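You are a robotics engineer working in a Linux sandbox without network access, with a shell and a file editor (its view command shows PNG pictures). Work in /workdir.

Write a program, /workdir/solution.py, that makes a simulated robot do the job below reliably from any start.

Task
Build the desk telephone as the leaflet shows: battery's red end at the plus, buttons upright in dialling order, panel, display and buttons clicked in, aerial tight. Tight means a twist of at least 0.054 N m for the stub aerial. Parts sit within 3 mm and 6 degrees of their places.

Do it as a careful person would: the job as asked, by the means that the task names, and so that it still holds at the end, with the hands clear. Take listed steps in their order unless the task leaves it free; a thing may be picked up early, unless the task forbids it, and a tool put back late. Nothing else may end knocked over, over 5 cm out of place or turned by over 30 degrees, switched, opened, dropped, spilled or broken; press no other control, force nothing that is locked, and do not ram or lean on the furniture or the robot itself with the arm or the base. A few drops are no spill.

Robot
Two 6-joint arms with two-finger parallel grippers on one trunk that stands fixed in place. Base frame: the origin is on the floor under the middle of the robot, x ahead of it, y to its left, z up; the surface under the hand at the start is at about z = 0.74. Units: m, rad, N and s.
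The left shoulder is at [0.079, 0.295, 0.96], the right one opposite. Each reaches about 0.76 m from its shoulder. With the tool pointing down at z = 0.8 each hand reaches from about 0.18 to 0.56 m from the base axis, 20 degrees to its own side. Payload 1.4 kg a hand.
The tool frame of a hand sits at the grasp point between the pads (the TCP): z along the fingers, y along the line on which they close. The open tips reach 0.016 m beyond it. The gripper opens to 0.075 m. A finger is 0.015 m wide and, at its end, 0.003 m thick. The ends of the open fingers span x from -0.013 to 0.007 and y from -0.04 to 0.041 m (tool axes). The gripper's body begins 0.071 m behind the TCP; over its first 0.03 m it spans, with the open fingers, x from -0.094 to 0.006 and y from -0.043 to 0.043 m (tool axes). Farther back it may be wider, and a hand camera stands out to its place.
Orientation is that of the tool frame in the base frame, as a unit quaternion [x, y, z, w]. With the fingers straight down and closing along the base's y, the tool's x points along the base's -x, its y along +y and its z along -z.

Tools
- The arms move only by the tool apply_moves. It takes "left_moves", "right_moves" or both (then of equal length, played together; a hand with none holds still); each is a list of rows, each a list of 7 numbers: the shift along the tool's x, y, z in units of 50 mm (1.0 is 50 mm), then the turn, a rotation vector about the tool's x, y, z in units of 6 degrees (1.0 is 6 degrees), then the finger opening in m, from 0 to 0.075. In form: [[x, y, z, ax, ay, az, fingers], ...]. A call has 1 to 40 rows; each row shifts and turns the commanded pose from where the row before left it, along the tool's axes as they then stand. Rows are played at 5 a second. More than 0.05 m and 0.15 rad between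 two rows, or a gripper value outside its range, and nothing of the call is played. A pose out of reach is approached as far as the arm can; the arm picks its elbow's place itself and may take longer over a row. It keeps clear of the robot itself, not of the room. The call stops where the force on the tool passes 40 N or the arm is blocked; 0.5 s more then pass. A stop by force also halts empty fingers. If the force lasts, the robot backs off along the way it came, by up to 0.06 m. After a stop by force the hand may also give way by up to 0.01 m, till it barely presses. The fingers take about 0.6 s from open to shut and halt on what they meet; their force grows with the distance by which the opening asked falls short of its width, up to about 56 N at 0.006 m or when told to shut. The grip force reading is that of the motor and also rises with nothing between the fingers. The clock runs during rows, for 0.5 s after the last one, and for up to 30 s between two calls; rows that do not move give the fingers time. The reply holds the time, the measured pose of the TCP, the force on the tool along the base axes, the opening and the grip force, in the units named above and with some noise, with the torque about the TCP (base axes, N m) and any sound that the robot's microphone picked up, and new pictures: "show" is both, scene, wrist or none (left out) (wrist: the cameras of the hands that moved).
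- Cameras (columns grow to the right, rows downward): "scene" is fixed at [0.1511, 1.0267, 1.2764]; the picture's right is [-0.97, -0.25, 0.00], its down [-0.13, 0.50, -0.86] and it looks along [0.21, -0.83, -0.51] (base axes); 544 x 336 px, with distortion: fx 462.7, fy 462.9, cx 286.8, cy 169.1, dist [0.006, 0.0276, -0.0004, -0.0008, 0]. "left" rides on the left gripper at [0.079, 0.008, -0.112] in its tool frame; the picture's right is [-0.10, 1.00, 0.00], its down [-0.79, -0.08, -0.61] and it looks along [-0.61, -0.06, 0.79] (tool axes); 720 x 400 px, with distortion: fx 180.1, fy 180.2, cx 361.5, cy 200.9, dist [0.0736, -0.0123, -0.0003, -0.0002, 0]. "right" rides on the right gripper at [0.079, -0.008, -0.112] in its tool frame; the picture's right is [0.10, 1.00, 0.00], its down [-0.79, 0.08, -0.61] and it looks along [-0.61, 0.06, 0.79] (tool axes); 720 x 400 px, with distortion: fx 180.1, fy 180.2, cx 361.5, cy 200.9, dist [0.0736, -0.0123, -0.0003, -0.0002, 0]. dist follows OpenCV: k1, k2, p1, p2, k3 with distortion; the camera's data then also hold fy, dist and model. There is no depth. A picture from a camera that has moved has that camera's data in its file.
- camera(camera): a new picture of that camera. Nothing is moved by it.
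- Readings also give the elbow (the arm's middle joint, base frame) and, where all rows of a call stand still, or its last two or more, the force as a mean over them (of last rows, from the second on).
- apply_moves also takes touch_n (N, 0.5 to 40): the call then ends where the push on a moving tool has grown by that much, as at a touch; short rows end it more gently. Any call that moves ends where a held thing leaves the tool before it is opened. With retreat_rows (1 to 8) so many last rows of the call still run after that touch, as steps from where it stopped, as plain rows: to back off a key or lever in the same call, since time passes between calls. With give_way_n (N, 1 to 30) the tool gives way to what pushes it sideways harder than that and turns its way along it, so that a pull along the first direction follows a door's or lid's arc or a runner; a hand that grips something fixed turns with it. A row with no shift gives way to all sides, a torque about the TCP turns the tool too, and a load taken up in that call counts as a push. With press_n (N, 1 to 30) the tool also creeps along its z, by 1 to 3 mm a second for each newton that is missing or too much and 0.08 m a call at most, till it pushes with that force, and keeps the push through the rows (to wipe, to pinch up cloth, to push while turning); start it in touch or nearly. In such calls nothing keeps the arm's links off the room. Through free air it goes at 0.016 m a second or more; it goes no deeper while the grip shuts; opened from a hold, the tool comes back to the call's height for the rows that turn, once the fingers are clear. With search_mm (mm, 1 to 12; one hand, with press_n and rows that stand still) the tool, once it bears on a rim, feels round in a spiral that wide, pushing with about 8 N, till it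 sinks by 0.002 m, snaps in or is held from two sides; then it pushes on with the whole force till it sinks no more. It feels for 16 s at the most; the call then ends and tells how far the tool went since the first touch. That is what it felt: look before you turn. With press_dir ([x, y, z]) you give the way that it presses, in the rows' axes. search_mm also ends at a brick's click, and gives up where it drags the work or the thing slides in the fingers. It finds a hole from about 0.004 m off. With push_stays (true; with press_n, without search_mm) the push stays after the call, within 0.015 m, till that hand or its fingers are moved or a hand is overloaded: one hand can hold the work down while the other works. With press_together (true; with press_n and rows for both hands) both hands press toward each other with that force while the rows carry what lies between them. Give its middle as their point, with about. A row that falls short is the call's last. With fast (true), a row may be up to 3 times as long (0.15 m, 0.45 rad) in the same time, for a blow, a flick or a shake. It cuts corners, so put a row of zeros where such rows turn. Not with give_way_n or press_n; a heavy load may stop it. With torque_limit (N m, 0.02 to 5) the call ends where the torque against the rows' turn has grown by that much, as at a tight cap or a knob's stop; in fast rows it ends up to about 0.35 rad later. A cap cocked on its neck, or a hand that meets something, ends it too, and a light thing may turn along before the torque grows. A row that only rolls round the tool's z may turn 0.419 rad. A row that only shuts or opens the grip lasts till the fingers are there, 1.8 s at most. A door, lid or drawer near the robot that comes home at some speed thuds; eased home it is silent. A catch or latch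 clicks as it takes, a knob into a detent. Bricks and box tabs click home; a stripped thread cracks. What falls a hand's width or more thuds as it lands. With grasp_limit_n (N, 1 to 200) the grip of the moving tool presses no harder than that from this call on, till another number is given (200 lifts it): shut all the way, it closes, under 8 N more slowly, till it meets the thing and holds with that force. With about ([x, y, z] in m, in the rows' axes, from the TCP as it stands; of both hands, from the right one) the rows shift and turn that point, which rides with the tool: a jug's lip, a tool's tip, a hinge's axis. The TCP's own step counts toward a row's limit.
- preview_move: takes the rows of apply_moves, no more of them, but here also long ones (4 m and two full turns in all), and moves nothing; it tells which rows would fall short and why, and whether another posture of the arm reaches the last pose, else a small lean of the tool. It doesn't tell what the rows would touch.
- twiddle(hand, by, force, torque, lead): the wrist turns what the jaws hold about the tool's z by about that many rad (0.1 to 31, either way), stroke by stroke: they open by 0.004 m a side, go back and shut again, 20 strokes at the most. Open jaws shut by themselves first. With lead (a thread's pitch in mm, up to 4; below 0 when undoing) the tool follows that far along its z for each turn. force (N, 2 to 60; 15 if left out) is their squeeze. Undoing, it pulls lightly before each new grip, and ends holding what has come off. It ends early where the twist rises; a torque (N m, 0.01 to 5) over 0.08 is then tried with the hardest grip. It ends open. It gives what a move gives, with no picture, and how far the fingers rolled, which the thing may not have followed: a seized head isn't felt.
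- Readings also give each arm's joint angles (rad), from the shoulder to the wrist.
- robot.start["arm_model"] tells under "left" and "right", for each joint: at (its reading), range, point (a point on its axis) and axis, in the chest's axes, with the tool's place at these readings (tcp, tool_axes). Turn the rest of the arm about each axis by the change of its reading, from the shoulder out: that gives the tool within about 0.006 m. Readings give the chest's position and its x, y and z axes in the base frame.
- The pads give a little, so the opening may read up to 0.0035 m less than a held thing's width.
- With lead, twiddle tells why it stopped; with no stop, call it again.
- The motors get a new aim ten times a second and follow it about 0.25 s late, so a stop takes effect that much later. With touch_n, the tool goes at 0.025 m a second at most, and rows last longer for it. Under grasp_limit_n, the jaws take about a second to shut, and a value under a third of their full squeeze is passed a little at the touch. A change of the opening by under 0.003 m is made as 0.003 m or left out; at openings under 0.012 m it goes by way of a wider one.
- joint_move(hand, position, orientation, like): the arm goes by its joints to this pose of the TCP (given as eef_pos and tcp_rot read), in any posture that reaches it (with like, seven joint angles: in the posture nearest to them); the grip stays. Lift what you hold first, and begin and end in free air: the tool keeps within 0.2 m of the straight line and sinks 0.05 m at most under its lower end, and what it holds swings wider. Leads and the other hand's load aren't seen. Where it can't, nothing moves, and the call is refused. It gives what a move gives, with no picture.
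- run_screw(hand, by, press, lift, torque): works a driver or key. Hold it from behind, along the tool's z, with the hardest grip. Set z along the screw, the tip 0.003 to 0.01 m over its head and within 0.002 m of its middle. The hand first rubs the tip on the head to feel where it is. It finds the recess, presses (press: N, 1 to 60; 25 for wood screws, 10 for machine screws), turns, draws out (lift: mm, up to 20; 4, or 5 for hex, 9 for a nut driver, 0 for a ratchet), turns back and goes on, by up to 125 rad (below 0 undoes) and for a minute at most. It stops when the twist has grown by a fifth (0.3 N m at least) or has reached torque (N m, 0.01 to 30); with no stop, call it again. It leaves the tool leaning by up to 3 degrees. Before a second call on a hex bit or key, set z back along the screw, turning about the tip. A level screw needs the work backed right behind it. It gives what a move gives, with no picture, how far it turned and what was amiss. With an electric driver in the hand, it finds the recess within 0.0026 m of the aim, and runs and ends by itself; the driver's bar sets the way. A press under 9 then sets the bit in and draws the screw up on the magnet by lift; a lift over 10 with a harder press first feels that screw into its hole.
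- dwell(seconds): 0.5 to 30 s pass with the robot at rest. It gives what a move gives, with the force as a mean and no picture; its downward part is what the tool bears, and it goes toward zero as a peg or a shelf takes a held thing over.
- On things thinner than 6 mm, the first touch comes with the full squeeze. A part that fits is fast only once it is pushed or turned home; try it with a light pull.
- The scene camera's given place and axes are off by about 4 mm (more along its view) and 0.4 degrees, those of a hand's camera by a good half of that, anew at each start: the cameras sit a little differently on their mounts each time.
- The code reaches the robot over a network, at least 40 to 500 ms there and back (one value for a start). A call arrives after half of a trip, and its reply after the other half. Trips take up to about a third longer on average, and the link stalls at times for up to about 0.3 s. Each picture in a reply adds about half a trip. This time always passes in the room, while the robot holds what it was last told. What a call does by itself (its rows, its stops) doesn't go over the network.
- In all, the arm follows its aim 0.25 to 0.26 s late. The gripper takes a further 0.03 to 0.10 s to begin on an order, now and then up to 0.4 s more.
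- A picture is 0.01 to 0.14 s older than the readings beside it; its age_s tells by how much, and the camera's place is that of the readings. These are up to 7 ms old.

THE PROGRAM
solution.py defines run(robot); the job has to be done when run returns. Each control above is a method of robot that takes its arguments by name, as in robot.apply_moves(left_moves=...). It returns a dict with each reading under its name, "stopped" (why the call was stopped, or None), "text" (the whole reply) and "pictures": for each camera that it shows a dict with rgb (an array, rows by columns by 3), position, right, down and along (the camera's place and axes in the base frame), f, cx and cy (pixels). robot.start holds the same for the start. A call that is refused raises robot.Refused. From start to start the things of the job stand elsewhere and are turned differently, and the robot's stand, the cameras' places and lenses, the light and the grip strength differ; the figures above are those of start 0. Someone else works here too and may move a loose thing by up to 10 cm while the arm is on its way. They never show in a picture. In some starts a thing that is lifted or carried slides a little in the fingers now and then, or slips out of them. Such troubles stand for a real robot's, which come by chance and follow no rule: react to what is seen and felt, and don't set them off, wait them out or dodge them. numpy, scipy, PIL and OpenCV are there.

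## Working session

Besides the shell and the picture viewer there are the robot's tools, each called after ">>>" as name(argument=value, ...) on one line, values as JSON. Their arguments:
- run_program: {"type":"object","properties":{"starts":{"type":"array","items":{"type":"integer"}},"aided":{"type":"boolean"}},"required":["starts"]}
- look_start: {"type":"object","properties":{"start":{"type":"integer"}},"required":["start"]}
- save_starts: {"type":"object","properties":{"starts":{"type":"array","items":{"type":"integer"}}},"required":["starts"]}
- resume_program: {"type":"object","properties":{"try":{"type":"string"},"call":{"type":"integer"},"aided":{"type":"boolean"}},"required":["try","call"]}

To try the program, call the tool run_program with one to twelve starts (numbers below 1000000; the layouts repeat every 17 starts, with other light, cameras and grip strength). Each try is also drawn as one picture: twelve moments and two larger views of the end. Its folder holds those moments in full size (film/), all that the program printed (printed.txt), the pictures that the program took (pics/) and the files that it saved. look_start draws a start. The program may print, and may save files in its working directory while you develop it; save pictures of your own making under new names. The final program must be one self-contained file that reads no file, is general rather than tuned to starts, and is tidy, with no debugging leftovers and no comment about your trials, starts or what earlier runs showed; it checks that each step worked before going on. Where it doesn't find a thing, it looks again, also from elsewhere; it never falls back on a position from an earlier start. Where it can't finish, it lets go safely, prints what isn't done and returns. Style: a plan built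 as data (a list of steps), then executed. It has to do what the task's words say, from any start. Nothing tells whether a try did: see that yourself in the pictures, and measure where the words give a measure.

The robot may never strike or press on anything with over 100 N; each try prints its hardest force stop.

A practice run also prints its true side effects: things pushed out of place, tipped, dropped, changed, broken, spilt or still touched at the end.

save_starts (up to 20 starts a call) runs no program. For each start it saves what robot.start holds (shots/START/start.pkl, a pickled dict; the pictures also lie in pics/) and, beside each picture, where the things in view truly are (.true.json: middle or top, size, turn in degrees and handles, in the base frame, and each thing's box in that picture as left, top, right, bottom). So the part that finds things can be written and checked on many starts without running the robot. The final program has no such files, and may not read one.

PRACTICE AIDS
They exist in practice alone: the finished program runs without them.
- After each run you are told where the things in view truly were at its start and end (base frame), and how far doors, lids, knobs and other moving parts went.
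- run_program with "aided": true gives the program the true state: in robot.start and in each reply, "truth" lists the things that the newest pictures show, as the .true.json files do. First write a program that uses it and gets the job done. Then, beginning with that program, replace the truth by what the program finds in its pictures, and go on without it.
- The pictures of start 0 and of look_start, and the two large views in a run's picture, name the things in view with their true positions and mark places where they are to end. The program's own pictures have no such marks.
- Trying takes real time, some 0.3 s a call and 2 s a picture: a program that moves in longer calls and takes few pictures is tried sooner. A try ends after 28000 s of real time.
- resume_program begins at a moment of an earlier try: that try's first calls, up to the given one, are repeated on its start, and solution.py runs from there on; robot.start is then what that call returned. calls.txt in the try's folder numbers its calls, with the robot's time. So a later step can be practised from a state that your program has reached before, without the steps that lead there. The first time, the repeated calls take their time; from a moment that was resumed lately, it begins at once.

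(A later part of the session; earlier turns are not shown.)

```bash
cd /workdir; cat src/j_world.py src/m_look.py
```

```text
# ---------------------------------------------------------------- what is where

BORNE_OUT = 0.38  # the share of a thing's edges that a picture shows at the least where the thing truly is


def blueness(view):
    return view.blue * 300


def laid_flat(shape, T):
    """T set down on the mat, on the side that is nearest to being the lowest."""
    axis = np.argmax(abs(T[2, :3]))
    upward = T[:3, axis] * np.sign(T[2, axis])
    if shape is AERIAL.shape and axis < 2:
        upward = unit(UP - T[2, 2] * T[:3, 2]) - np.tan(2.5 * DEG) * T[:3, 2]
    turn = rotation(unit(np.cross(upward, UP)) * angle_between(upward, UP) * DEG) @ T[:3, :3]
    middle = apply(T, shape.middle)
    return pose(np.r_[(middle - turn @ shape.middle)[:2], MAT_TOP - (shape.hull @ turn[2]).min()], turn)


class World:
    """The mat, the parts and the arms, all in a frame that is tied to the mat."""

    def __init__(self, robot):
        self.robot, self.sounds = robot, Sounds()
        self.arms = {side: Arm(robot, side, self.sounds) for side in ("left", "right")}
        self.parts = all_parts()
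        self.phone = self.parts["base"]
        self.mat = Body(MAT, shift(0.48, 0.03, MAT_TOP))
        self.fixtures = []
        self.daring = 0  # by how many steps the margins for grips are cut

    def find_mat(self, arm, picture, read):
        """Finds the mat in a hand's picture from high above."""
        view = View(picture)
        view.blocked = gripper_mask(view, read, arm.width)
        self.mat.T = shift(*-overlap(view, self.mat, spread([120, 120, 1], 0.1))[:2]) @ self.mat.T
        for _ in range(2):
            self.mat.T = shift(*(view.T - self.locate(arm, picture, read, False).T)[:2, 3]) @ self.mat.T

    def find_fingers(self, arm, views):
        """Learns how the hand's camera sits on the gripper, from pictures of the open fingers."""
        fingers = Body(gripper(round(OPEN / MM)), np.eye(4), spread(3, 0.25))
        adjust([view.from_hand(arm.mount) for view in views], [fingers], (6, 4, 3, 2, 1.5, 1))
        arm.mount = inverse(fingers.T) @ arm.mount
        arm.calibration.move_tool(fingers.T)

    def lying(self, but=()):
        """The parts that are known to lie on the table."""
        held = [arm.held for arm in self.arms.values()]
        return [part for part in self.parts.values()
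                if part.T is not None and not part.fitted and part not in held and part not in but]

    def other(self, arm):
        return self.arms["left" if arm.side == "right" else "right"]

    def join(self, part):
        """Lets a part that is home count as one with the phone."""
        part.T, part.fitted = self.phone.T @ part.seat, True
        self.phone.shape = self.phone.shape.joined(part.shape, part.seat)
        self.sounds.clear()
        if part.kind is PANEL:
            self.phone.kind = CASED

    def missing(self):
        return [part for part in self.parts.values() if part.T is None]

    def relief(self, arm, but=()):
        """What stands in an arm's way while the other one is at rest, and wherever a lost part may be."""
        columns = [apply(RESTS[self.other(arm).side], hand_points(75)[1] * 1.3) + UP] if arm else []
        for part in self.missing():
            if part.last_seen is not None:
                outline = circle(*part.last_seen[:2], 0.11 + part.shape.radius)
                columns.append(np.c_[outline, np.full(len(outline), MAT_TOP + max(0.02, part.shape.high[2]))])
        return Relief(self.mat, self.lying(but) + self.fixtures, columns)

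    def locate(self, arm, picture, read, learn=True):
        """Works out from the mat and the parts where a hand's picture was taken, and lets the arm learn from that."""
        view = View(picture)
        view.source = arm, picture, read
        tool, doubt = arm.calibration.truth(read)
        expected = view.T = tool @ arm.mount
        A = lever(tool, view.T)
        view.blocked = gripper_mask(view, tool, arm.width)
        view.blockers = self.lying() + ([Body(arm.held.shape, tool @ arm.hold)] if arm.held else [])
        view.doubt = 4 * A @ doubt @ A.T + spread(2, 0.3)
        if np.trace(doubt[3:, 3:]) > (0.5 * DEG) ** 2:
            view.T = nudge(view.T, overlap(view, self.mat, view.doubt / 2))
        adjust([view], [self.mat], (4, 3, 2), blueness, {view: expected})
        adjust([view], [self.mat], (2, 1.5, 1, 1), believed={view: expected})
        view.mat_tone = self.mat_tone(view)
        phone = self.sight_parts(view, expected)
        fitted = view.T
        if learn:
            information = np.linalg.inv(view.sure) - np.linalg.inv(view.doubt)
            unbiased = nudge(view.T, np.linalg.solve(information + np.linalg.inv(spread(100, 20)),
                                                     np.linalg.solve(view.doubt, gap(view.T, expected))))
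            arm.calibration.learn(read, unbiased @ inverse(arm.mount), A.T @ information @ A)
            view.T = arm.calibration.truth(read)[0] @ arm.mount
        if phone:
            self.phone.T, self.phone.leeway = view.T @ inverse(fitted) @ phone.T, phone.sure
        view.doubt = None
        return view

    def locate_anew(self, views):
        """Locates earlier pictures once more, from the beginning and with the parts that are now known."""
        for arm in self.arms.values():
            arm.calibration = Calibration(arm.chain)
        return [self.locate(*view.source) for view in views]

    def mat_tone(self, view):
        """The colour that the mat has in a picture."""
        points = apply(self.mat.T, grid(np.arange(-0.16, 0.17, 0.01), np.arange(-0.42, 0.43, 0.01), [0]))
        points = points[view.shows(points)]
        points = points[np.argsort(np.linalg.norm(points - view.T[:3, 3], axis=1))[:1200]][None]
        if not points.size:
            raise Trouble("the mat is not in sight")
        blue = view.sample(points, view.blue)[0]
        return np.median(view.sample(points, view.tones)[0, blue >= 0.6 * np.percentile(blue, 90)], axis=0)

    def sight_parts(self, view, expected):
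        """Fits a picture to the mat and the parts nearby at once, and notes in `view.support` how well it bears out
        those that it shows. Returns the phone as seen, or None if that doesn't show."""
        marks = {part: Body(part.shape, part.T, part.leeway) for part in self.lying()
                 if np.linalg.norm(part.middle - view.T[:3, 3]) < 0.27 + part.shape.radius}
        trial, phone = copy.copy(view), marks.get(self.phone)
        trial.blockers = [marks.get(body, body) for body in view.blockers]
        if phone:
            planar = np.diag([1.0, 1, 0, 0, 0, 1])
            phone.T = laid_flat(phone.shape, phone.T)
            phone.doubt = planar @ phone.doubt @ planar + spread(0.3, [0.15, 0.15, 0.1])
        believed = {trial: expected, **{body: body.T for body in marks.values()}}
        shifts = grid(np.arange(-3, 4), np.arange(-8, 9), [0], [0], [0], [0]) * MM
        scores = -(shifts @ np.linalg.inv(view.sure + spread(1.5, 5)) * shifts).sum(1)
        scores += sum(agreement([trial], body, shifts, 8)[0] for body in marks.values() if body is not phone)
        trial.T = nudge(trial.T, -shifts[scores.argmax()])
        if phone:
            change, gain, amount = snap([trial], phone, 7)
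            A = lever(view.T, phone.T)
            likely = change @ np.linalg.solve(phone.doubt + A @ view.sure @ A.T, change) < 12
            if amount > 60 and gain > 0.03 and (likely or gain * amount > 25):
                phone.T = nudge(phone.T, change)
                phone.doubt = phone.doubt + spread([5, 5, 0], [0, 0, 3]) * (not likely)
        supports, amounts = adjust([trial], [*marks.values(), self.mat], (2, 2, 1.5, 1, 1), believed=believed)
        view.support = {part: support for part, support, amount in zip(marks, supports, amounts)
                        if amount > (60 if part is self.phone else 16)}
        note('      seen mat %.2f' % supports[-1], (shifts[scores.argmax()][:2] / MM), 'cam', mmdeg(gap(trial.T, expected)), ' '.join('%s:%d' % (p.name.split()[-1][:4], 100 * v) for p, v in view.support.items()), phone and mmdeg(gap(phone.T, believed[phone]))[[0, 1, 5]])  #D
        view.T, view.sure = trial.T, trial.sure
        return phone if view.support.get(self.phone, 0) > BORNE_OUT else None

    def look(self, arm, free=True):
        """Takes and locates a picture, reads the buttons in it and notes which parts it does not bear out.

        Only a hand that is `free` of anything fixed learns from it.
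        """
        arm.command([], 1, show="wrist")
        if free:
            arm.mend_aim()
        view = self.locate(arm, arm.reply["pictures"][arm.side], arm.read, free)
        for part, support in view.support.items():
            part.misses = 0 if support > BORNE_OUT else part.misses + 1
            if part.kind is BUTTON and support > BORNE_OUT and part.margins[1] < 3 * CERTAIN:
                read_button(view, part)
        return view

    def on_phone(self, part):
        return (part is not self.phone and self.phone.T is not None and covered([self.phone], part.middle[None])[0]
                and apply(part.T, part.shape.hull)[:, 2].min() > MAT_TOP + 0.003)

    def resting(self, part):
        """The ways in which a part may rest about where it is believed: on the phone, on the mat, aslant on the mat's
        edge or beside it. Also returns by how much (mm) their heights are in doubt."""
        if self.on_phone(part):
            return [part.T], 1.5
        shape, T = part.shape, shift(z=part.raised) @ laid_flat(part.shape, part.T)
        middle = apply(T, shape.middle) - self.mat.T[:3, 3]
        beyond = abs(middle[:2]) - MAT.high[:2]
        outward = np.eye(3)[beyond.argmax()] * np.sign(middle)
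        reaches = (apply(T, shape.hull) - self.mat.T[:3, 3]) @ outward - MAT.high[beyond.argmax()]
        if beyond.max() < -0.008 or reaches.max() < 0.003:
            return [T], 0.4
        edge = self.mat.T[:3, 3] + middle * [1, 1, 0] - outward * beyond.max()
        slant = np.cross(UP, outward) * np.arcsin(min(0.5, MAT_THICKNESS / reaches.max()))
        aslant = pose(edge, rotation(slant)) @ shift(*-edge) @ T
        aslant = shift(*(apply(T, shape.middle) - apply(aslant, shape.middle))[:2]) @ aslant
        ways = (T, beyond.max() < 0.004), (aslant, reaches.min() < 0), (shift(z=-MAT_THICKNESS) @ T, reaches.min() > -0.004)
        return [way for way, possible in ways if possible], 2.0

    def refit(self, part, views, reach=6, as_before=False):
        """Fits a lying part to the pictures, near where it is believed and, if `as_before`, resting as it did.
        Returns how well they bear it out."""
        ways, give = ([part.T], 0.4) if as_before else self.resting(part)
        radius, fits = part.shape.radius / MM, []
        for part.T in ways:
            part.T = nudge(part.T, snap(views, part, reach + 3 * (give > 1.5))[0])
            A = lever(pose(part.middle), part.T)
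            part.doubt = A @ spread([4, 4, give], [60 * give / radius, 60 * give / radius, 200 / radius]) @ A.T
            fits.append((adjust(views, [part], (2, 2, 1.5, 1, 1))[0][0], part.T))
        (support, part.T), part.doubt = max(fits, key=lambda fit: fit[0]), None
        part.trust(1)
        return support

    def fit_held(self, arm, view, doubt=None):
        """Fits the held part to a picture, given how it may lie off about the pinch. Returns the hold and its support."""
        own = view.from_hand(arm.mount)
        own.blockers = [Body(gripper(round(arm.width / MM)), np.eye(4))]
        pinch = lever(shift(z=TIP / 2), arm.hold)
        body = Body(arm.held.shape, arm.hold, None if doubt is None else pinch @ doubt @ pinch.T)
        support = adjust([own], [body], (1,) if doubt is None else (3, 2, 1.5, 1, 1))[0][0]
        return body.T, support

    def watch_held(self, arm, view):
        """Keeps the known hold unless the picture shows that the part has slid or pivoted between the jaws."""
        before = self.fit_held(arm, view)[1]
        downward = np.r_[arm.T[2, :3] * [1, 0, 1], 0, 0, 0] * 2 * MM
        hold, after = self.fit_held(arm, view, spread([0.5, 0.3, 0.5], [0.4, 2, 0.4]) + np.outer(downward, downward))
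        note('      held %.2f -> %.2f' % (before, after), mmdeg(gap(hold, arm.hold)))  #D
        if after < 0.75 * arm.clearness:
            known, own = arm.hold, view.from_hand(arm.mount)
            own.blockers = [Body(gripper(round(arm.width / MM)), np.eye(4))]
            slides, options = grid(range(-10, 11), [0], range(-6, 13), [0], [0], [0]) * MM, []
            for pitch in range(-30, 31, 5):
                body = Body(arm.held.shape, shift(z=TIP / 2) @ spin("y", pitch) @ shift(z=-TIP / 2) @ known)
                scores, amount = agreement([own], body, slides, 12)
                options.append((scores.max() / amount, nudge(body.T, slides[scores.argmax()])))
            for _, arm.hold in sorted(options, key=lambda option: -option[0])[:3]:
                other, support = self.fit_held(arm, view, spread([1.5, 0.3, 1.5], [0.4, 3, 0.4]))
                hold, after = (other, support) if support > after + 0.1 else (hold, after)
            arm.hold = known
            note('      wide %.2f' % after, mmdeg(gap(hold, arm.hold)))  #D
        if after > before + 0.1:
            arm.hold = hold
        if max(before, after) < min(0.3, 0.5 * arm.clearness):
            raise Trouble(f"the {arm.held.name} is no longer seen in the fingers")

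    def travel(self, arm, goal):
        """Takes the hand, with what it holds, over everything else to a pose in free air."""
        arm.mend_aim()
        relief, start, routes = self.relief(arm), arm.T, []
        outward = unit((start[:3, 3] + goal[:3, 3] - 2 * arm.chain.points[0]) * [1, 1, 0])
        load = apply(arm.hold, arm.held.shape.points[::4]) if arm.held else None
        lowest = min(start[2, 3], goal[2, 3])
        for inward, rise in sorted(itertools.product((0, 0.03, 0.08), (0, 0.015, 0.03, 0.05, 0.08, 0.12, 0.17)), key=sum):
            corners = np.array([start, *(shift(*-inward * outward[:2], max(0, lowest + rise - T[2, 3])) @ T
                                         for T in (start, goal)), goal])
            q, room = arm.calibration.postures(corners)
            if room[1:].min() < -0.1 or inward and corners[1:3, 0, 3].min() < 0.24:
                continue
            legs = [np.linspace(a, b, 2 + int(abs(b - a).max() / 0.04)) for a, b in zip(q, q[1:])]
            tools = arm.calibration.model(legs[1], False)
            free = relief.clearance(arm, tools, legs[1], max(arm.opening, arm.width), False).min()
            if arm.held:
                free = min(free, relief.over("coarse", tools, load).min())
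            routes.append((max(free, -0.2), legs))
            if free > 0.012:
                break
        if not routes:
            raise Trouble(f"the {arm.side} arm can't get there")
        aims = []
        for leg in max(routes, key=lambda route: route[0])[1]:
            if abs(leg[-1] - leg[0]).max() > 0.003:
                aims += spaced(arm.chain.forward(leg)) + [arm.chain.forward(leg[-1])]
        arm.command(aims + [arm.calibration.reading(goal)])


def spaced(poses):
    """Some of a close sequence of poses, the last among them, about a row apart."""
    lengths = np.cumsum([0] + [max(np.linalg.norm(step[:3]) / 0.04, np.linalg.norm(step[3:]) / 0.12)
                               for step in map(gap, poses[1:], poses)])
    marks = np.linspace(0, lengths[-1], 2 + int(lengths[-1]))[1:]
    index = np.clip(np.searchsorted(lengths, marks), 1, len(poses) - 1)
    return [nudge(poses[k], gap(poses[k], poses[k - 1]) * (mark - lengths[k]) / (lengths[k] - lengths[k - 1]))
            for mark, k in zip(marks, index)]


# ---------------------------------------------------------------- looking round, and looking for what has gone astray

# For the right hand, and mirrored for the left: from the mat's middle ahead and sideways (m), height, yaw, pitch
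SURVEY = [(-0.06, -0.26, 0.89, 0, -10), (0.0, -0.34, 0.86, -60, 0), (0.03, -0.30, 0.85, 10, 20),
          (-0.03, -0.29, 0.85, 85, -10), (-0.09, -0.16, 0.85, -60, -15), (0.02, -0.12, 0.85, 25, 10),
          (-0.06, -0.06, 0.86, 75, -5)]
OUTLOOKS = np.array([spin("z", yaw) @ spin("y", 180 - pitch) for yaw in range(0, 360, 30) for pitch in (0, 25, 45)])
LARGE_TO_SMALL = BASE, CASED, PANEL, HANDSET, BOARD, DISPLAY, BATTERY, SPEAKER, AERIAL, BUTTON


def clear_way(world, arm):
    """Sends the other arm to its rest."""
    other = world.other(arm)
    if np.linalg.norm(other.T[:3, 3] - RESTS[other.side][:3, 3]) > 0.04:
        world.travel(other, RESTS[other.side])


def viewpoint(world, arm, ahead, sideways, height, yaw, pitch):
    """The tool's pose for a look at the mat, drawn toward the shoulder as far as the reach demands."""
    wanted = flat_pose(*(world.mat.T[:2, 3] + [ahead, sideways]), height, yaw) @ spin("y", 180 - pitch)
    homeward = np.r_[0.33, arm.chain.points[0, 1], height] - wanted[:3, 3]
    poses = np.array([shift(*share * homeward) @ wanted for share in np.linspace(0, 1, 21)])
    q, room = arm.calibration.postures(poses)
    free = world.relief(arm).clearance(arm, poses, q, OPEN, False)
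    return poses[np.argmax((room > 0.1) & (free > 0.02))]


def look_round(world, arm):
    """Pictures of an arm's half of the mat from several viewpoints, with the fingers open."""
    clear_way(world, arm)
    arm.opening, mirror, views = OPEN, -1 if arm.side == "left" else 1, []
    for ahead, sideways, height, yaw, pitch in SURVEY:
        world.travel(arm, viewpoint(world, arm, ahead, sideways * mirror, height, yaw * mirror, pitch))
        views.append(world.look(arm))
    return views


def sharpness(arm, relief, cameras, points, normals):
    """How many pixels a millimetre of each spot's surface takes up for each pose of a hand's camera (0 if hidden)."""
    sights = cameras[:, None, :3, 3] - points
    local = -sights @ cameras[:, :3, :3]
    depth = np.maximum(local[..., 2], 0.01)
    inside = (abs(local[..., 0]) < 1.45 * depth) & (abs(local[..., 1]) < 0.85 * depth)
    sharp = inside * np.maximum((unit(sights) * normals).sum(-1) - 0.2, 0) / 0.8 * 0.18 / depth
    index = np.nonzero(sharp > 0.3)
    hidden = gripper(round(OPEN / MM)).hides(arm.mount[:3, 3], apply(arm.mount, local[index]), 0.008)
    for way in (0.004, 0.012, 0.02, 0.03, 0.045) if relief else ():
        passed = (points + 0.004 * normals)[index[1]] + way * unit(sights[index])
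        hidden |= passed[:, 2] - 0.003 * (1 - normals[index[1], 2]) < relief.maps["fine"][relief.cells(passed)]
    sharp[index] *= ~hidden
    return sharp * (sharp > 0.3)


def look_at(world, points, normals=UP, weights=1.0, before=(), enough=1.0):
    """A picture that shows spots well, the first of them for sure, and not from where those `before` were taken.

    Sharper than `enough` pixels a millimetre they need not be. Returns None if no hand can take one.
    """
    normals, choices = np.broadcast_to(normals, points.shape), []
    steps = np.arange(-4, 5) * 0.03
    eyes = grid(steps, steps, MAT_TOP + np.array([0.06, 0.08, 0.11, 0.145, 0.18, 0.23])) + points[0] * [1, 1, 0]
    novelty = np.prod([np.ones(len(eyes))] + [ramp(np.linalg.norm(eyes - view.T[:3, 3], axis=1), 0.01, 0.07)
                                               for view in before], axis=0)
    for arm in world.arms.values():
        relief = world.relief(arm)
        cameras = np.tile(OUTLOOKS @ arm.mount, (len(eyes), 1, 1, 1))
        cameras[..., :3, 3] = eyes[:, None]
        cameras = cameras.reshape(-1, 4, 4)
        sharp = np.minimum(sharpness(arm, relief if normals[0, 2] < 0.5 else None, cameras, points, normals), enough)
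        scores = (sharp ** 2 * weights).sum(1) * (sharp[:, 0] > 0.55 * min(1.0, enough)) * novelty.repeat(len(OUTLOOKS))
        tools = cameras[scores > 0] @ inverse(arm.mount)
        near = arm.chain.solve(tools)[1] > -0.1
        tools, scores = tools[near], scores[scores > 0][near]
        scores *= 1 - 0.3 * np.linalg.norm(tools[:, :3, 3] - arm.T[:3, 3], axis=1) - 0.1 * (1 + tools[:, 2, 2])
        for index in np.array_split(np.argsort(-scores), len(scores) // 600 + 1) if len(scores) else ():
            q, room = arm.calibration.postures(tools[index])
            fit = index[(room > 0.08) & (relief.clearance(arm, tools[index], q, OPEN, False) > 0.012)]
            if len(fit):
                choices.append((scores[fit[0]], arm, tools[fit[0]]))
                break
    if not choices:
        return None
    _, arm, tool = max(choices, key=lambda choice: choice[0])
    clear_way(world, arm)
    arm.opening = OPEN
    world.travel(arm, tool)
    return world.look(arm)


def find_missing(world, finder):
    for kind in LARGE_TO_SMALL:
        parts = [part for part in world.missing() if part.kind is kind]
        if parts:
            finder.find(parts)


def search(world, views, middle=None, span=1.0):
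    """Looks for the missing parts in some pictures, and in further ones of the likeliest places."""
    for closer in range(4):
        finder = Finder(world, views, middle, span)
        find_missing(world, finder)
        if not world.missing() or closer == 3:
            return
        for place, *_ in finder.candidates(world.missing()[0].kind, 1 + closer)[-2:]:
            view = look_at(world, np.r_[place, MAT_TOP + 0.01][None], before=views)
            views = views + [view] * bool(view)


def seek(world):
    """Finds the parts that have gone astray: round where they last were, and else all over the table."""
    for part in world.missing():
        if part.T is None and part.last_seen is not None:
            print(f"Looking for the {part.name}.")
            spots = np.r_[[(0, 0, 0)], grid(*[(-0.09, -0.03, 0.03, 0.09)] * 2, [0])] + [*part.last_seen[:2], MAT_TOP]
            views, weights = [], np.ones(len(spots))
            for _ in range(3):
                view = look_at(world, spots, weights=weights, before=views, enough=0.8)
                if view:
                    views.append(view)
                    weights *= np.where(view.shows(spots) & ~view.hidden(spots), 0.4, 1)
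            if views:
                search(world, views, part.last_seen, 0.13)
    if world.missing():
        search(world, [view for arm in world.arms.values() for view in look_round(world, arm)])
    if world.missing():
        raise Trouble("can't find the " + ", the ".join(part.name for part in world.missing()))


def account(world):
    """Makes sure of the parts that the latest pictures have not borne out."""
    for _ in range(6):
        for part in world.lying():
            if part.misses:
                near = part.middle
                view = look_at(world, near[None], enough=1.1 if part.shape.radius < 0.05 else 0.8)
                support = world.refit(part, [view]) * painted(part, [view]) ** 0.5 if view else 0.0
                note(' check', part.name, '%.2f' % support, (part.middle - near) / MM)  #D
                part.misses = 0
                if support < 0.45:
                    part.lose(near)
        if not world.missing():
            return
        seek(world)


def study(world, name):
    """Reads the loose buttons till it is clear which one has that name and which way it lies, as far as they show."""
    views = collections.defaultdict(list)
    while True:
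        name_buttons(world)
        doubtful = [part for part in world.lying() if part.kind is BUTTON and part.margins[1] < CERTAIN]
        if world.parts[name] not in doubtful:
            return
        faces = [(part, part.T @ flip) for part in doubtful for flip in FLIPS[:1 if part.margins[0] > CERTAIN else 3:2]]
        faces = [(part, T) for part, T in faces if T[2, 2] > -0.5]
        waiting = [(part, T) for part, T in faces if len(views[part, tuple(T[:3, 2].round())]) < 2]
        if not waiting:
            return
        part, top = max(waiting, key=lambda face: (face[0].name == name, face[0].margins[0]))
        tried, tops = views[part, tuple(top[:3, 2].round())], np.array([top] + [T for _, T in faces])
        view = look_at(world, tops[:, :3, 3] + 0.017 * tops[:, :3, 2], tops[:, :3, 2], np.r_[3, np.ones(len(faces))],
                       tried, 1.4)
        note(' study', part.name, np.round(part.margins), len(doubtful), 'seen' if view else 'no view')  #D
        tried += [view] if view else [None, None]


def survey(world):
    """Finds the mat and every part on it, and learns how the arms and their cameras truly sit."""
    start = world.robot.start
    world.find_mat(world.arms["left"], start["pictures"]["left"], tool_reading(start, "left"))
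    views = []
    for arm in world.arms.values():
        views += look_round(world, arm)
        world.find_fingers(arm, views[-len(SURVEY):])
    find_missing(world, Finder(world, views))
    for part in world.lying():
        part.trust(5)
    views = world.locate_anew(views)
    for part in world.parts.values():
        part.lose(None)
    search(world, views)
    seek(world)
    board = world.parts["board"]
    if abs(wrap(yaw_of(board.T) + 90)) > 90:
        board.T = board.T @ spin("z", 180)
    world.fixtures = [Body(rails_shape(), board.T)] if board.raised else []
    for view in views:
        view.blockers = world.lying()
        for part in view.blockers:
            if part.kind is BUTTON:
                read_button(view, part)
```

```bash
cd /workdir; cat src/g_parts.py src/l_route.py
```

```text
# ---------------------------------------------------------------- the parts (mm; origin at the bottom's middle)

MAT_TOP, MAT_THICKNESS = 0.746, 0.006
KEYS = {name: (-50 + 32 * column, 14 - 27 * row)
        for row, names in enumerate([["1", "2", "3", "call"], "456", "789", "*0#"])
        for column, name in enumerate(names)}


def mat_shape():
    shape = Shape(8.0)
    shape.box(-174.6, 174.6, -429.8, 429.8, -6, 0, edges=False)
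    shape.loop(rectangle(0, 0, 349.2, 859.6), 0, (0, 1), (1, 0), ROUND, 0.5)
    shape.loop(rectangle(0, 0, 349.2, 859.6), -6, (0, -1), (1, 0), ROUND, 0.2)
    shape.loop(rectangle(0, 0, 336.2, 846.6), 0, (0, 1), (0, 1), LINE)
    return shape.done()


def base_shape():
    shape = Shape()
    shape.loop(rectangle(0, 0, 190, 180), 24, (0, 1), (1, 0))
    shape.loop(rectangle(0, 0, 190, 180), 0, (1, 0), (1, 0), weight=0.1)
    for x, y in rectangle(0, 0, 190, 180):
        shape.edge((x, y, 0), (x, y, 24), (x, 0, 0), (0, y, 0))
    shape.loop(rectangle(29, 0, 125.5, 173.5), 24, (0, 1), (-1, 0))
    shape.loop(rectangle(29, 0, 125.5, 173.5), 5, (0, 1), (-1, 0), HOLLOW, 0.5)
    shape.ring(29, 0, 125.5, 173.5, 3.2, 0, 24)
    shape.box(-95, 95, -90, 90, 0, 5, edges=False)
    shape.box(-95, -34, -90, 90, 0, 16, edges=False)
    shape.box(-95, -34, -33.8, 33.8, 0, 24, edges=False)
    for y in (-59, 59):
        shape.pocket(-66, y, 45.4, 45.4, 24, 2.5)
        shape.loop(rectangle(-66, y, 45.4, 45.4), 16, (0, 1), (-1, 0), HOLLOW, 0.5)
        shape.ring(-66, y, 45.4, 45.4, 3, 0, 21.5)
        shape.ring(-66, y, 50.4, 50.4, 3.7, 0, 24)
    shape.mark(rectangle(2, -42, 52, 38), 9)
    shape.loop(rectangle(2, -42, 47, 33), 7.9, (-1, 1), (-1, 1))
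    shape.mark(rectangle(58, -42, 44, 44), 9)
    shape.mark(circle(58, -42, 19.4, 32), 9)
    for x, y in itertools.product((-13, 71), (23, 65)):
        shape.lathe(x, y, [(4, 5), (4, 9)], foot=0)
    for x in (-14, 72):
        shape.lathe(x, 44, [(2, 5), (2, 14), (0.8, 16)], sides=12, foot=0)
    return shape.done()


def panel_shape():
    shape = Shape()
    shape.loop(rectangle(0, 0, 132, 180), 14, (0, 1), (1, 0))
    shape.loop(rectangle(0, 0, 132, 180), 4.4, (1, 0), (1, 0), weight=0.3)
    shape.box(-62, 62, -86, 86, 0, 4.4, edges=False)
    shape.box(-66, 66, -90, 90, 4.4, 7, edges=False)
    for x, y in KEYS.values():
        shape.pocket(x, y, 20.6, 14.6, 14, 1.2)
        shape.loop(rectangle(x, y, 20.6, 14.6), 7, (0, 1), (-1, 0), HOLLOW, 0.5)
    for y0, y1 in ((-90, -74.3), (-59.7, -47.3), (-32.7, -20.3), (-5.7, 6.7), (21.3, 90)):
        shape.box(-66, 66, y0, y1, 7, 13, edges=False)
    for x0, x1, y1 in ((-66, -60.3, 22), (-39.7, -28.3, 22), (-7.7, 3.7, 22), (24.3, 35.7, 22), (56.3, 66, 22),
                       (35, 57, 6.7)):
        shape.box(x0, x1, -90, y1, 7, 13, edges=False)
    shape.loop(rectangle(-14, 60, 88, 40), 24, (0, 1), (1, 0))
    shape.loop(rectangle(-14, 60, 88, 40), 14, (0, 1), (1, 0), HOLLOW, 0.5)
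    shape.pocket(-14, 60, 80.7, 32.7, 24, 1.3)
    shape.loop(rectangle(-14, 60, 80.7, 32.7), 14, (0, 1), (-1, 0), HOLLOW, 0.5)
    shape.ring(-14, 60, 80.7, 32.7, 3.6, 13, 22.9)
    shape.lathe(50, 74, [(3, 13), (3, 20), (2, 21)], sides=12, foot=0)
    return shape.done()


def battery_shape():
    shape = Shape(2.0)
    shape.box(-23, 23, -16, 16, 0, 12, foot=0.3)
    shape.edge((8.3, -16, 12), (8.3, 16, 12), UP, UP)
    return shape.done()


def speaker_shape():
    shape = Shape(2.0)
    shape.lathe(0, 0, [(18, 0), (18, 3.7)], sides=24, foot=0.5)
    shape.lathe(0, 0, [(11, 3.7), (11, 14)], sides=20, foot=0.1)
    return shape.done()


def board_shape():
    shape = Shape()
    shape.box(-50, 50, -28, 28, 0, 1.6, foot=0.3)
    shape.box(-17, 17, -14, 14, 1.6, 10.6, foot=0.1)
    for x in (-43, 43):
        shape.mark(circle(x, 0, 2.7, 8), 1.6, 0.7)
    return shape.done()


def display_shape():
    shape = Shape()
    shape.box(-40, 40, -16, 16, 0, 18, foot=0.3)
    shape.mark(rectangle(0, 3.8, 72.7, 20.3), 18)
    shape.mark(rectangle(0, -10.3, 31.7, 3.3), 18)
    return shape.done()


def button_shape():
    shape = Shape(1.5)
    shape.box(-10, 10, -7, 7, 0, 17)
    return shape.done()


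def aerial_shape():
    shape = Shape(2.0)
    shape.lathe(0, 0, [(9.2, 0), (9.2, 14)], sides=20)
    shape.lathe(0, 0, [(7.1, 14), (6.5, 67)], sides=20, foot=0)
    return shape.done()


def handset_shape():
    shape = Shape()
    for y in (-59, 59):
        shape.rounded(-22.1, 22.1, y - 22.1, y + 22.1, 0, 27, 4.9, foot=0.3)
    shape.rounded(-19, 19, -76.2, 76.2, 19.6, 36, 5.9)
    return shape.done()


def rails_shape():
    shape = Shape()
    shape.box(-50, 50, -28, 28, -8, 0)
    return shape.done()


def spot_shape():
    shape = Shape()
    shape.box(-1, 1, -1, 1, -1, 0)
    return shape.done()


def seat(x, y, z):
    return shift(x * MM, y * MM, z * MM)


def grips(tip, closing, width, pitches, cost=0.0, back=0.0, floor=-99.0):
    """Ways to hold a part, each as (the tool's pose in the part's frame, the width between the fingers, a cost).

    The fingertips lie round the point `tip`, drawn `back` along the fingers and kept above `floor`, and close along
    the part's axis `closing`. At pitch 0 they come from above; a greater pitch leans the hand toward its camera.
    """
    down = {"x": spin("z", 90), "y": spin("z", 0), "z": spin("x", 90)}[closing] @ spin("y", 180)
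    return [(seat(*tip[:2], max(tip[2], floor + 6.4 * abs(np.sin(pitch * DEG)))) @ down @ spin("z", flip)
             @ spin("y", -pitch) @ shift(z=-TIP - back * MM), width * MM, cost) for flip in (0, 180) for pitch in pitches]


class Kind:
    """What parts of one sort have in common.

    `paint` lists patches (middle and size, in mm) with their tint, and `sides` the ways they may lie, each with the
    height where their outline is crispest. Turned about their upright by one of the `twins` (degrees), they are as
    before. They may be let go on the mat while they still lean by `slack` degrees.
    """

    def __init__(self, shape, ways, paint=(), sides=(), twins=(0,), slack=0):
        self.shape, self.sides = shape, sides
        ways = [way for way in ways if shape.distance(apply(way[0], hand_points(75)[1])).min() > 0.008]
        self.tools, self.widths, self.costs = map(np.array, zip(*ways))
        self.twins = np.array([spin("z", degrees) for degrees in twins])
        self.paint = [((middle + grid(*[(-0.5, 0, 0.5)] * 3) * size) * MM, tint) for middle, size, tint in paint]
        tips = self.tools @ shift(z=TIP)
        between = np.linalg.inv(tips)[:, None] @ tips
        tilts = np.degrees(np.arccos(np.clip(between[..., 2, 2], -1, 1)))
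        tilts[(between[..., 1, 1] < 0.999) | (abs(between[..., :3, 3]).max(-1) > 0.002) | (tilts > slack + 1)] = np.inf
        self.neighbours, self.tilts = np.argsort(tilts)[:, :5], np.sort(tilts)[:, :5]


LEANS, ALL_ROUND, UPRIGHT = range(-30, 41, 10), range(-180, 180, 10), np.eye(4)
MAT = mat_shape()
BASE = Kind(base_shape(), grips((-64.4, 0, 12), "x", 61.3, LEANS, 0.3) + grips((93.4, 0, 10), "x", 3.3, LEANS, 0.2)
            + grips((0, 88.4, 10), "y", 3.3, LEANS) + grips((0, -88.4, 11), "y", 3.3, LEANS),
            [((0, 0, 15), (160, 150, 0), PALE)], [(UPRIGHT, 24)])
PANEL = Kind(panel_shape(), grips((-8, 60, 16.5), "y", 40, LEANS, floor=15)
             + grips((28.2, 60, 16.5), "x", 3.6, LEANS, 0.5, floor=15),
             [((0, 0, 14), (110, 160, 0), DARK)], [(UPRIGHT, 14)])
BATTERY = Kind(battery_shape(), grips((0, 0, 6.5), "y", 32, LEANS) + grips((0, 0, 6.5), "x", 46, LEANS, 0.1),
               [((-7, 0, 12), (26, 25, 0), GREEN), ((16, 0, 12), (8, 24, 0), RED)], [(UPRIGHT, 12)], slack=10)
SPEAKER = Kind(speaker_shape(), grips((0, 0, 7), "y", 22, LEANS, floor=5),
               [((0, 0, 14), (10, 10, 0), OTHER), ((0, 0, 4), (22, 22, 0), OTHER)], [(UPRIGHT, 3)], range(0, 360, 15), 10)
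BOARD = Kind(board_shape(), grips((0, 0, 4.5), "y", 28, LEANS, floor=2.8)
             + grips((0, 0, 4.5), "x", 34, LEANS, 0.05, floor=2.8),
             [((side * 35, 0, 1.6), (20, 44, 0), GREEN) for side in (-1, 1)], [(shift(z=0.008), 9), (UPRIGHT, 3)],
             slack=10)
DISPLAY = Kind(display_shape(), grips((0, 0, 11.5), "y", 32, LEANS),
               [((0, 4, 18), (60, 12, 0), PALE)] + [((side * 28, -11, 18), (14, 4, 0), DARK) for side in (-1, 1)],
               [(UPRIGHT, 17)], slack=10)
BUTTON = Kind(button_shape(), grips((0, 0, 8.5), "x", 20, ALL_ROUND, 0.0, 1.5)
              + grips((0, 0, 8.5), "y", 14, ALL_ROUND, 0.05, 1.5) + grips((0, 0, 8.5), "z", 17, ALL_ROUND, 0.1, 1.5),
              [((0, 0, 8.5), (16, 10, 13), BRIGHT)], [(UPRIGHT, 17), (spin("x", 90), 14), (spin("y", 90), 20)], slack=20)
AERIAL = Kind(aerial_shape(), grips((0, 0, 35), "x", 13.6, [0]) + grips((0, 0, 38), "x", 13.6, [-55, -45, 45, 55])
              + grips((0, 0, 32), "x", 13.8, [-125, -110, -90, -70, 70, 90, 110, 125], 0.0, -3.0),
              [((0, 0, 34), (6, 6, 58), DARK)], [(spin("x", 92.5), 9), (UPRIGHT, 9)], range(0, 360, 15))
HANDSET = Kind(handset_shape(), grips((0, 0, 21), "x", 38, LEANS) + grips((0, -25, 21), "x", 38, LEANS, 0.3)
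               + grips((0, 25, 21), "x", 38, LEANS, 0.3), [((0, 0, 36), (24, 140, 0), PALE)], [(UPRIGHT, 29)], (0, 180))
CASED = Kind(BASE.shape.joined(PANEL.shape, seat(29, 0, 19.8)), grips((-91.8, 59, 18), "x", 6.3, [0]),
             [((-64, 0, 24), (50, 160, 0), PALE), ((29, 0, 34), (120, 160, 0), DARK)], [(UPRIGHT, 29)])
SPOT = Kind(spot_shape(), grips((0, 0, 0), "y", 0, LEANS, floor=0), twins=range(0, 180, 15))


class Part(Body):
    """A part with its `seat` in the base's frame, which it enters `depth` (mm) before it is home.

    One that clicks in has a `spot` to press on. `misses` counts the pictures in a row that have not borne it out,
    `fumbles` the times that the fingers have failed to take it, and `screwed` how far (rad) it has been screwed on.
    """

    def __init__(self, name, kind, place=None, depth=0, spot=None):
        super().__init__(kind.shape, None)
        self.name, self.kind, self.seat, self.depth, self.spot = name, kind, place, depth * MM, spot
        self.fitted, self.raised, self.leeway = False, 0.0, None
        self.misses, self.fumbles, self.screwed, self.last_seen = 0, 0, 0.0, None
        self.evidence, self.margins = np.zeros((len(KEYS), 4)), (0, 0)

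    def lose(self, near):
        """Forgets where the part is and how it lies, but for a point that it should be near."""
        self.T, self.last_seen, self.misses = None, near, 0
        self.evidence, self.margins = 0 * self.evidence, (0, 0)

    def trust(self, within):
        """Lets the part count as a landmark that lies `within` so many mm of where it is believed."""
        A = lever(pose(self.middle), self.T)
        self.leeway = A @ spread(within, within * MM / max(self.shape.radius, 0.03) / DEG) @ A.T


def all_parts():
    parts = [Part("base", BASE), Part("speaker", SPEAKER, seat(58, -42, 5), 4),
             Part("battery", BATTERY, seat(2, -42, 5), 4), Part("board", BOARD, seat(29, 44, 9), 7),
             Part("panel", PANEL, seat(29, 0, 19.8), 4.4, seat(-2, 0.5, 14)),
             Part("display", DISPLAY, seat(15, 60, 33.8), 10, seat(0, 0, 18)),
             Part("aerial", AERIAL, seat(79, 74, 35.3), 5.5), Part("handset", HANDSET, seat(-66, 0, 16), 8)]
    parts += [Part("button " + key, BUTTON, seat(29 + x, y, 26.8), 7, seat(0, 0, 17)) for key, (x, y) in KEYS.items()]
    return {part.name: part for part in parts}


# ---------------------------------------------------------------- choosing grips, and places to grip anew

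HOVER = 0.03
Hop = collections.namedtuple("Hop", "cost arm start grip end release")


class Stuck(Trouble):
    """No grip will do for a part as things lie."""


def effort(world, arm, relief, kind, poses, spare, seated=False):
    """For each pose of a part and each of its grips, what it costs the arm to hold it so (inf where it can't).

    The fingers are taken to stand `spare` (m) wider than the part.
    """
    tools = poses[:, None] @ kind.tools
    lean = np.degrees(np.arccos(np.clip(-tools[..., 2, 2], -1, 1)))
    steepest = 60 if kind is AERIAL and not seated else 46 if not seated else 2 if kind is AERIAL else 32
    steepest, costs = steepest + 4 * world.daring * (steepest > 2), np.full(lean.shape, np.inf)
    for width in np.unique(kind.widths):
        index = np.nonzero((lean < steepest) & (abs(tools[..., 2, 1]) < 0.4) & (kind.widths == width))
        q, room = arm.calibration.postures(tools[index])
        room += 0.04 * world.daring
        index, q, room = tuple(i[room > 0.02] for i in index), q[room > 0.02], room[room > 0.02]
        if len(q):
            room = np.minimum(room, arm.calibration.postures(shift(z=HOVER) @ tools[index])[1] + 0.04 * world.daring)
            free = relief.clearance(arm, tools[index], q, min(OPEN, width + spare)) + 0.0015 * world.daring
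            cost = ((1.0 if seated else 0.4) * (lean[index] / 40) ** 2 + 8 * np.maximum(0, 0.25 - room) ** 2
                    + 0.3 * np.maximum(0, 1 - free / 0.004) + kind.costs[index[1]])
            costs[index] = np.where((room > 0.0) & (free > (-0.001 if seated else 0.0005)), cost, np.inf)
    return costs


def free_places(world, relief, part):
    """Poses on the mat where the part can be set down: as it lies now, or on a side that is nearer to upright."""
    shape = part.shape
    now = laid_flat(shape, part.T)
    sides = [laid_flat(shape, T) for T in (np.eye(4), spin("x", 90), spin("x", -90))]
    sides = [now] * int(now[2, 2] < 0.5) + sides[:3 if now[2, 2] < -0.5 else 1]
    step, turn = (0.025, 20) if part.kind in (BUTTON, AERIAL, SPEAKER) else (0.015, 15)
    spots = grid(np.arange(-0.15, 0.1, step), np.arange(-0.405, 0.41, step)) + world.mat.T[:2, 3]
    turns = np.array([spin("z", yaw) for yaw in range(0, 360, turn)])
    poses = (np.array([shift(x, y, MAT_TOP) for x, y in spots])[:, None] @ turns).reshape(-1, 4, 4)
    places = []
    for side in sides:
        side = shift(*-apply(side, shape.middle)[:2]) @ side
        outline = apply(side, grid(*(np.linspace(a, b, 2 + int((b - a) / 0.02)) for a, b in zip(shape.low, shape.high))))
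        outline = np.unique(np.round(outline * [1, 1, 0], 4), axis=0)
        borne = outline * (0.4 if part.kind in (BOARD, DISPLAY) else 1.0)
        corners = borne @ poses[:, :3, :3].transpose(0, 2, 1) + poses[:, None, :3, 3] - world.mat.T[:3, 3]
        on_mat = (abs(corners[..., :2]) < MAT.high[:2] + (0.006 if part is world.phone else -0.008)).all((1, 2))
        places.append(poses[on_mat & (relief.over("coarse", poses, outline) > -MM)] @ shift(z=-MAT_TOP) @ side)
    return np.concatenate(places)


def toppling(kind, costs):
    """Setting-down costs, given that a part may be let go leaning a little. Also returns the grips to pose by."""
    options = costs[:, kind.neighbours] + kind.tilts / 40
    return options.min(2), kind.neighbours[np.arange(costs.shape[1]), options.argmin(2)]


def first_hop(world, part, goal, seated=True):
    """The first of the fewest and easiest carries that bring a part to a goal.

    `start` and `end` are the part's poses before and after the carry. `release` is None if that ends at
    the goal, else the grip whose tool pose is used to set the part down.
    """
    kind, arms = part.kind, list(world.arms.values())
    reliefs = [world.relief(arm, but=[part]) for arm in arms]
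    starts, goals = part.T @ kind.twins, goal @ kind.twins

    def table(poses, spare, seated=False):
        return np.array([effort(world, arm, relief, kind, poses, spare, seated) for arm, relief in zip(arms, reliefs)])

    picking, ending = table(starts, 0.012), table(goals, 0.007, seated)
    holding, ends, releases = ending.min(1), goals[ending.argmin(1)], np.full(ending.shape[::2], -1)
    if (picking.min(1) + holding).min() > 1.8:
        places = free_places(world, world.relief(None, but=[part]), part)
        spots = places[:, :2, 3]
        detour = np.linalg.norm(spots - part.T[:2, 3], axis=1) + np.linalg.norm(spots - goal[:2, 3], axis=1)
        crowded = reliefs[0].maps["links"][reliefs[0].cells(places[:, :3, 3])] > MAT_TOP + MM
        taking = table(places, 0.012)
        setting, posed = map(np.array, zip(*(toppling(kind, costs) for costs in taking)))
        for _ in range(3):
            onward = (taking + holding[:, None]).min((0, 2))
            if len(kind.twins) > 2:
                spot = np.unique(spots.round(3), axis=0, return_inverse=True)[1]
                onward = minimum(onward, spot, spot)
            total = setting + (onward + 1.0 + detour + 0.15 * crowded)[:, None]
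            best, better = total.argmin(1), total.min(1) < holding
            holding = np.minimum(holding, total.min(1))
            ends[better] = places[best[better]]
            releases[better] = np.take_along_axis(posed, best[:, None], 1)[:, 0][better]
    total = picking + holding[:, None]
    a, twin, grip = np.unravel_index(total.argmin(), total.shape)
    if not np.isfinite(total.min()):
        raise Stuck(f"no way is open to move the {part.name}")
    return Hop(total.min(), arms[a], starts[twin], grip, ends[a, grip], releases[a, grip] if releases[a, grip] >= 0 else None)


def bench_place(world):
    """The place for the base where the hands get at all the seats most easily, or None if it is best left alone."""
    phone, arms = world.phone, list(world.arms.values())
    bare = Relief(world.mat, [])
    places = np.concatenate([[phone.T], free_places(world, world.relief(None, but=[phone]), phone)])
    costs = np.zeros(len(places))
    for name in ("aerial", "speaker", "battery", "board", "panel", "display", "handset",
                 "button 1", "button call", "button *", "button #"):
        part, open_ = world.parts[name], np.isfinite(costs)
        weight = 3 if part.kind is BUTTON else 1
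        seats = places[open_] @ part.seat
        twins = part.kind.twins[::max(1, len(part.kind.twins) // 8)]
        efforts = np.array([[effort(world, arm, bare, part.kind, seats @ twin, 0.007, True).min(1) for twin in twins]
                            for arm in arms])
        if part.kind is AERIAL:
            efforts = np.maximum(efforts, np.roll(efforts, 1, axis=1))
        costs[open_] += weight * efforts.min((0, 1))
    note('bench', len(places), 'now %.2f' % costs[0], 'best', np.sort(costs)[:3])  #D
    costs[1:] += 0.7 + np.linalg.norm(places[1:, :2, 3] - phone.T[:2, 3], axis=1)
    order = np.argsort(costs)
    firsts = np.unique([round(yaw_of(T)) for T in places[order]], return_index=True)[1]
    best, board = (np.inf, 0), world.parts["board"]
    for k in order[np.sort(firsts)][:10]:
        if costs[k] >= best[0]:
            break
        try:
            cost = costs[k] + (first_hop(world, phone, places[k], False).cost if k else 0)
            phone.T = places[k]
            best = min(best, (cost + first_hop(world, board, phone.T @ board.seat).cost, k))
            note('   choice', k, places[k][:2, 3], round(yaw_of(places[k])), round(costs[k], 2), round(cost, 2), best)  #D
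        except Stuck:
            continue
        finally:
            phone.T = places[0]
    k = best[1] if np.isfinite(best[0]) else order[0]
    return places[k] if k else None
```

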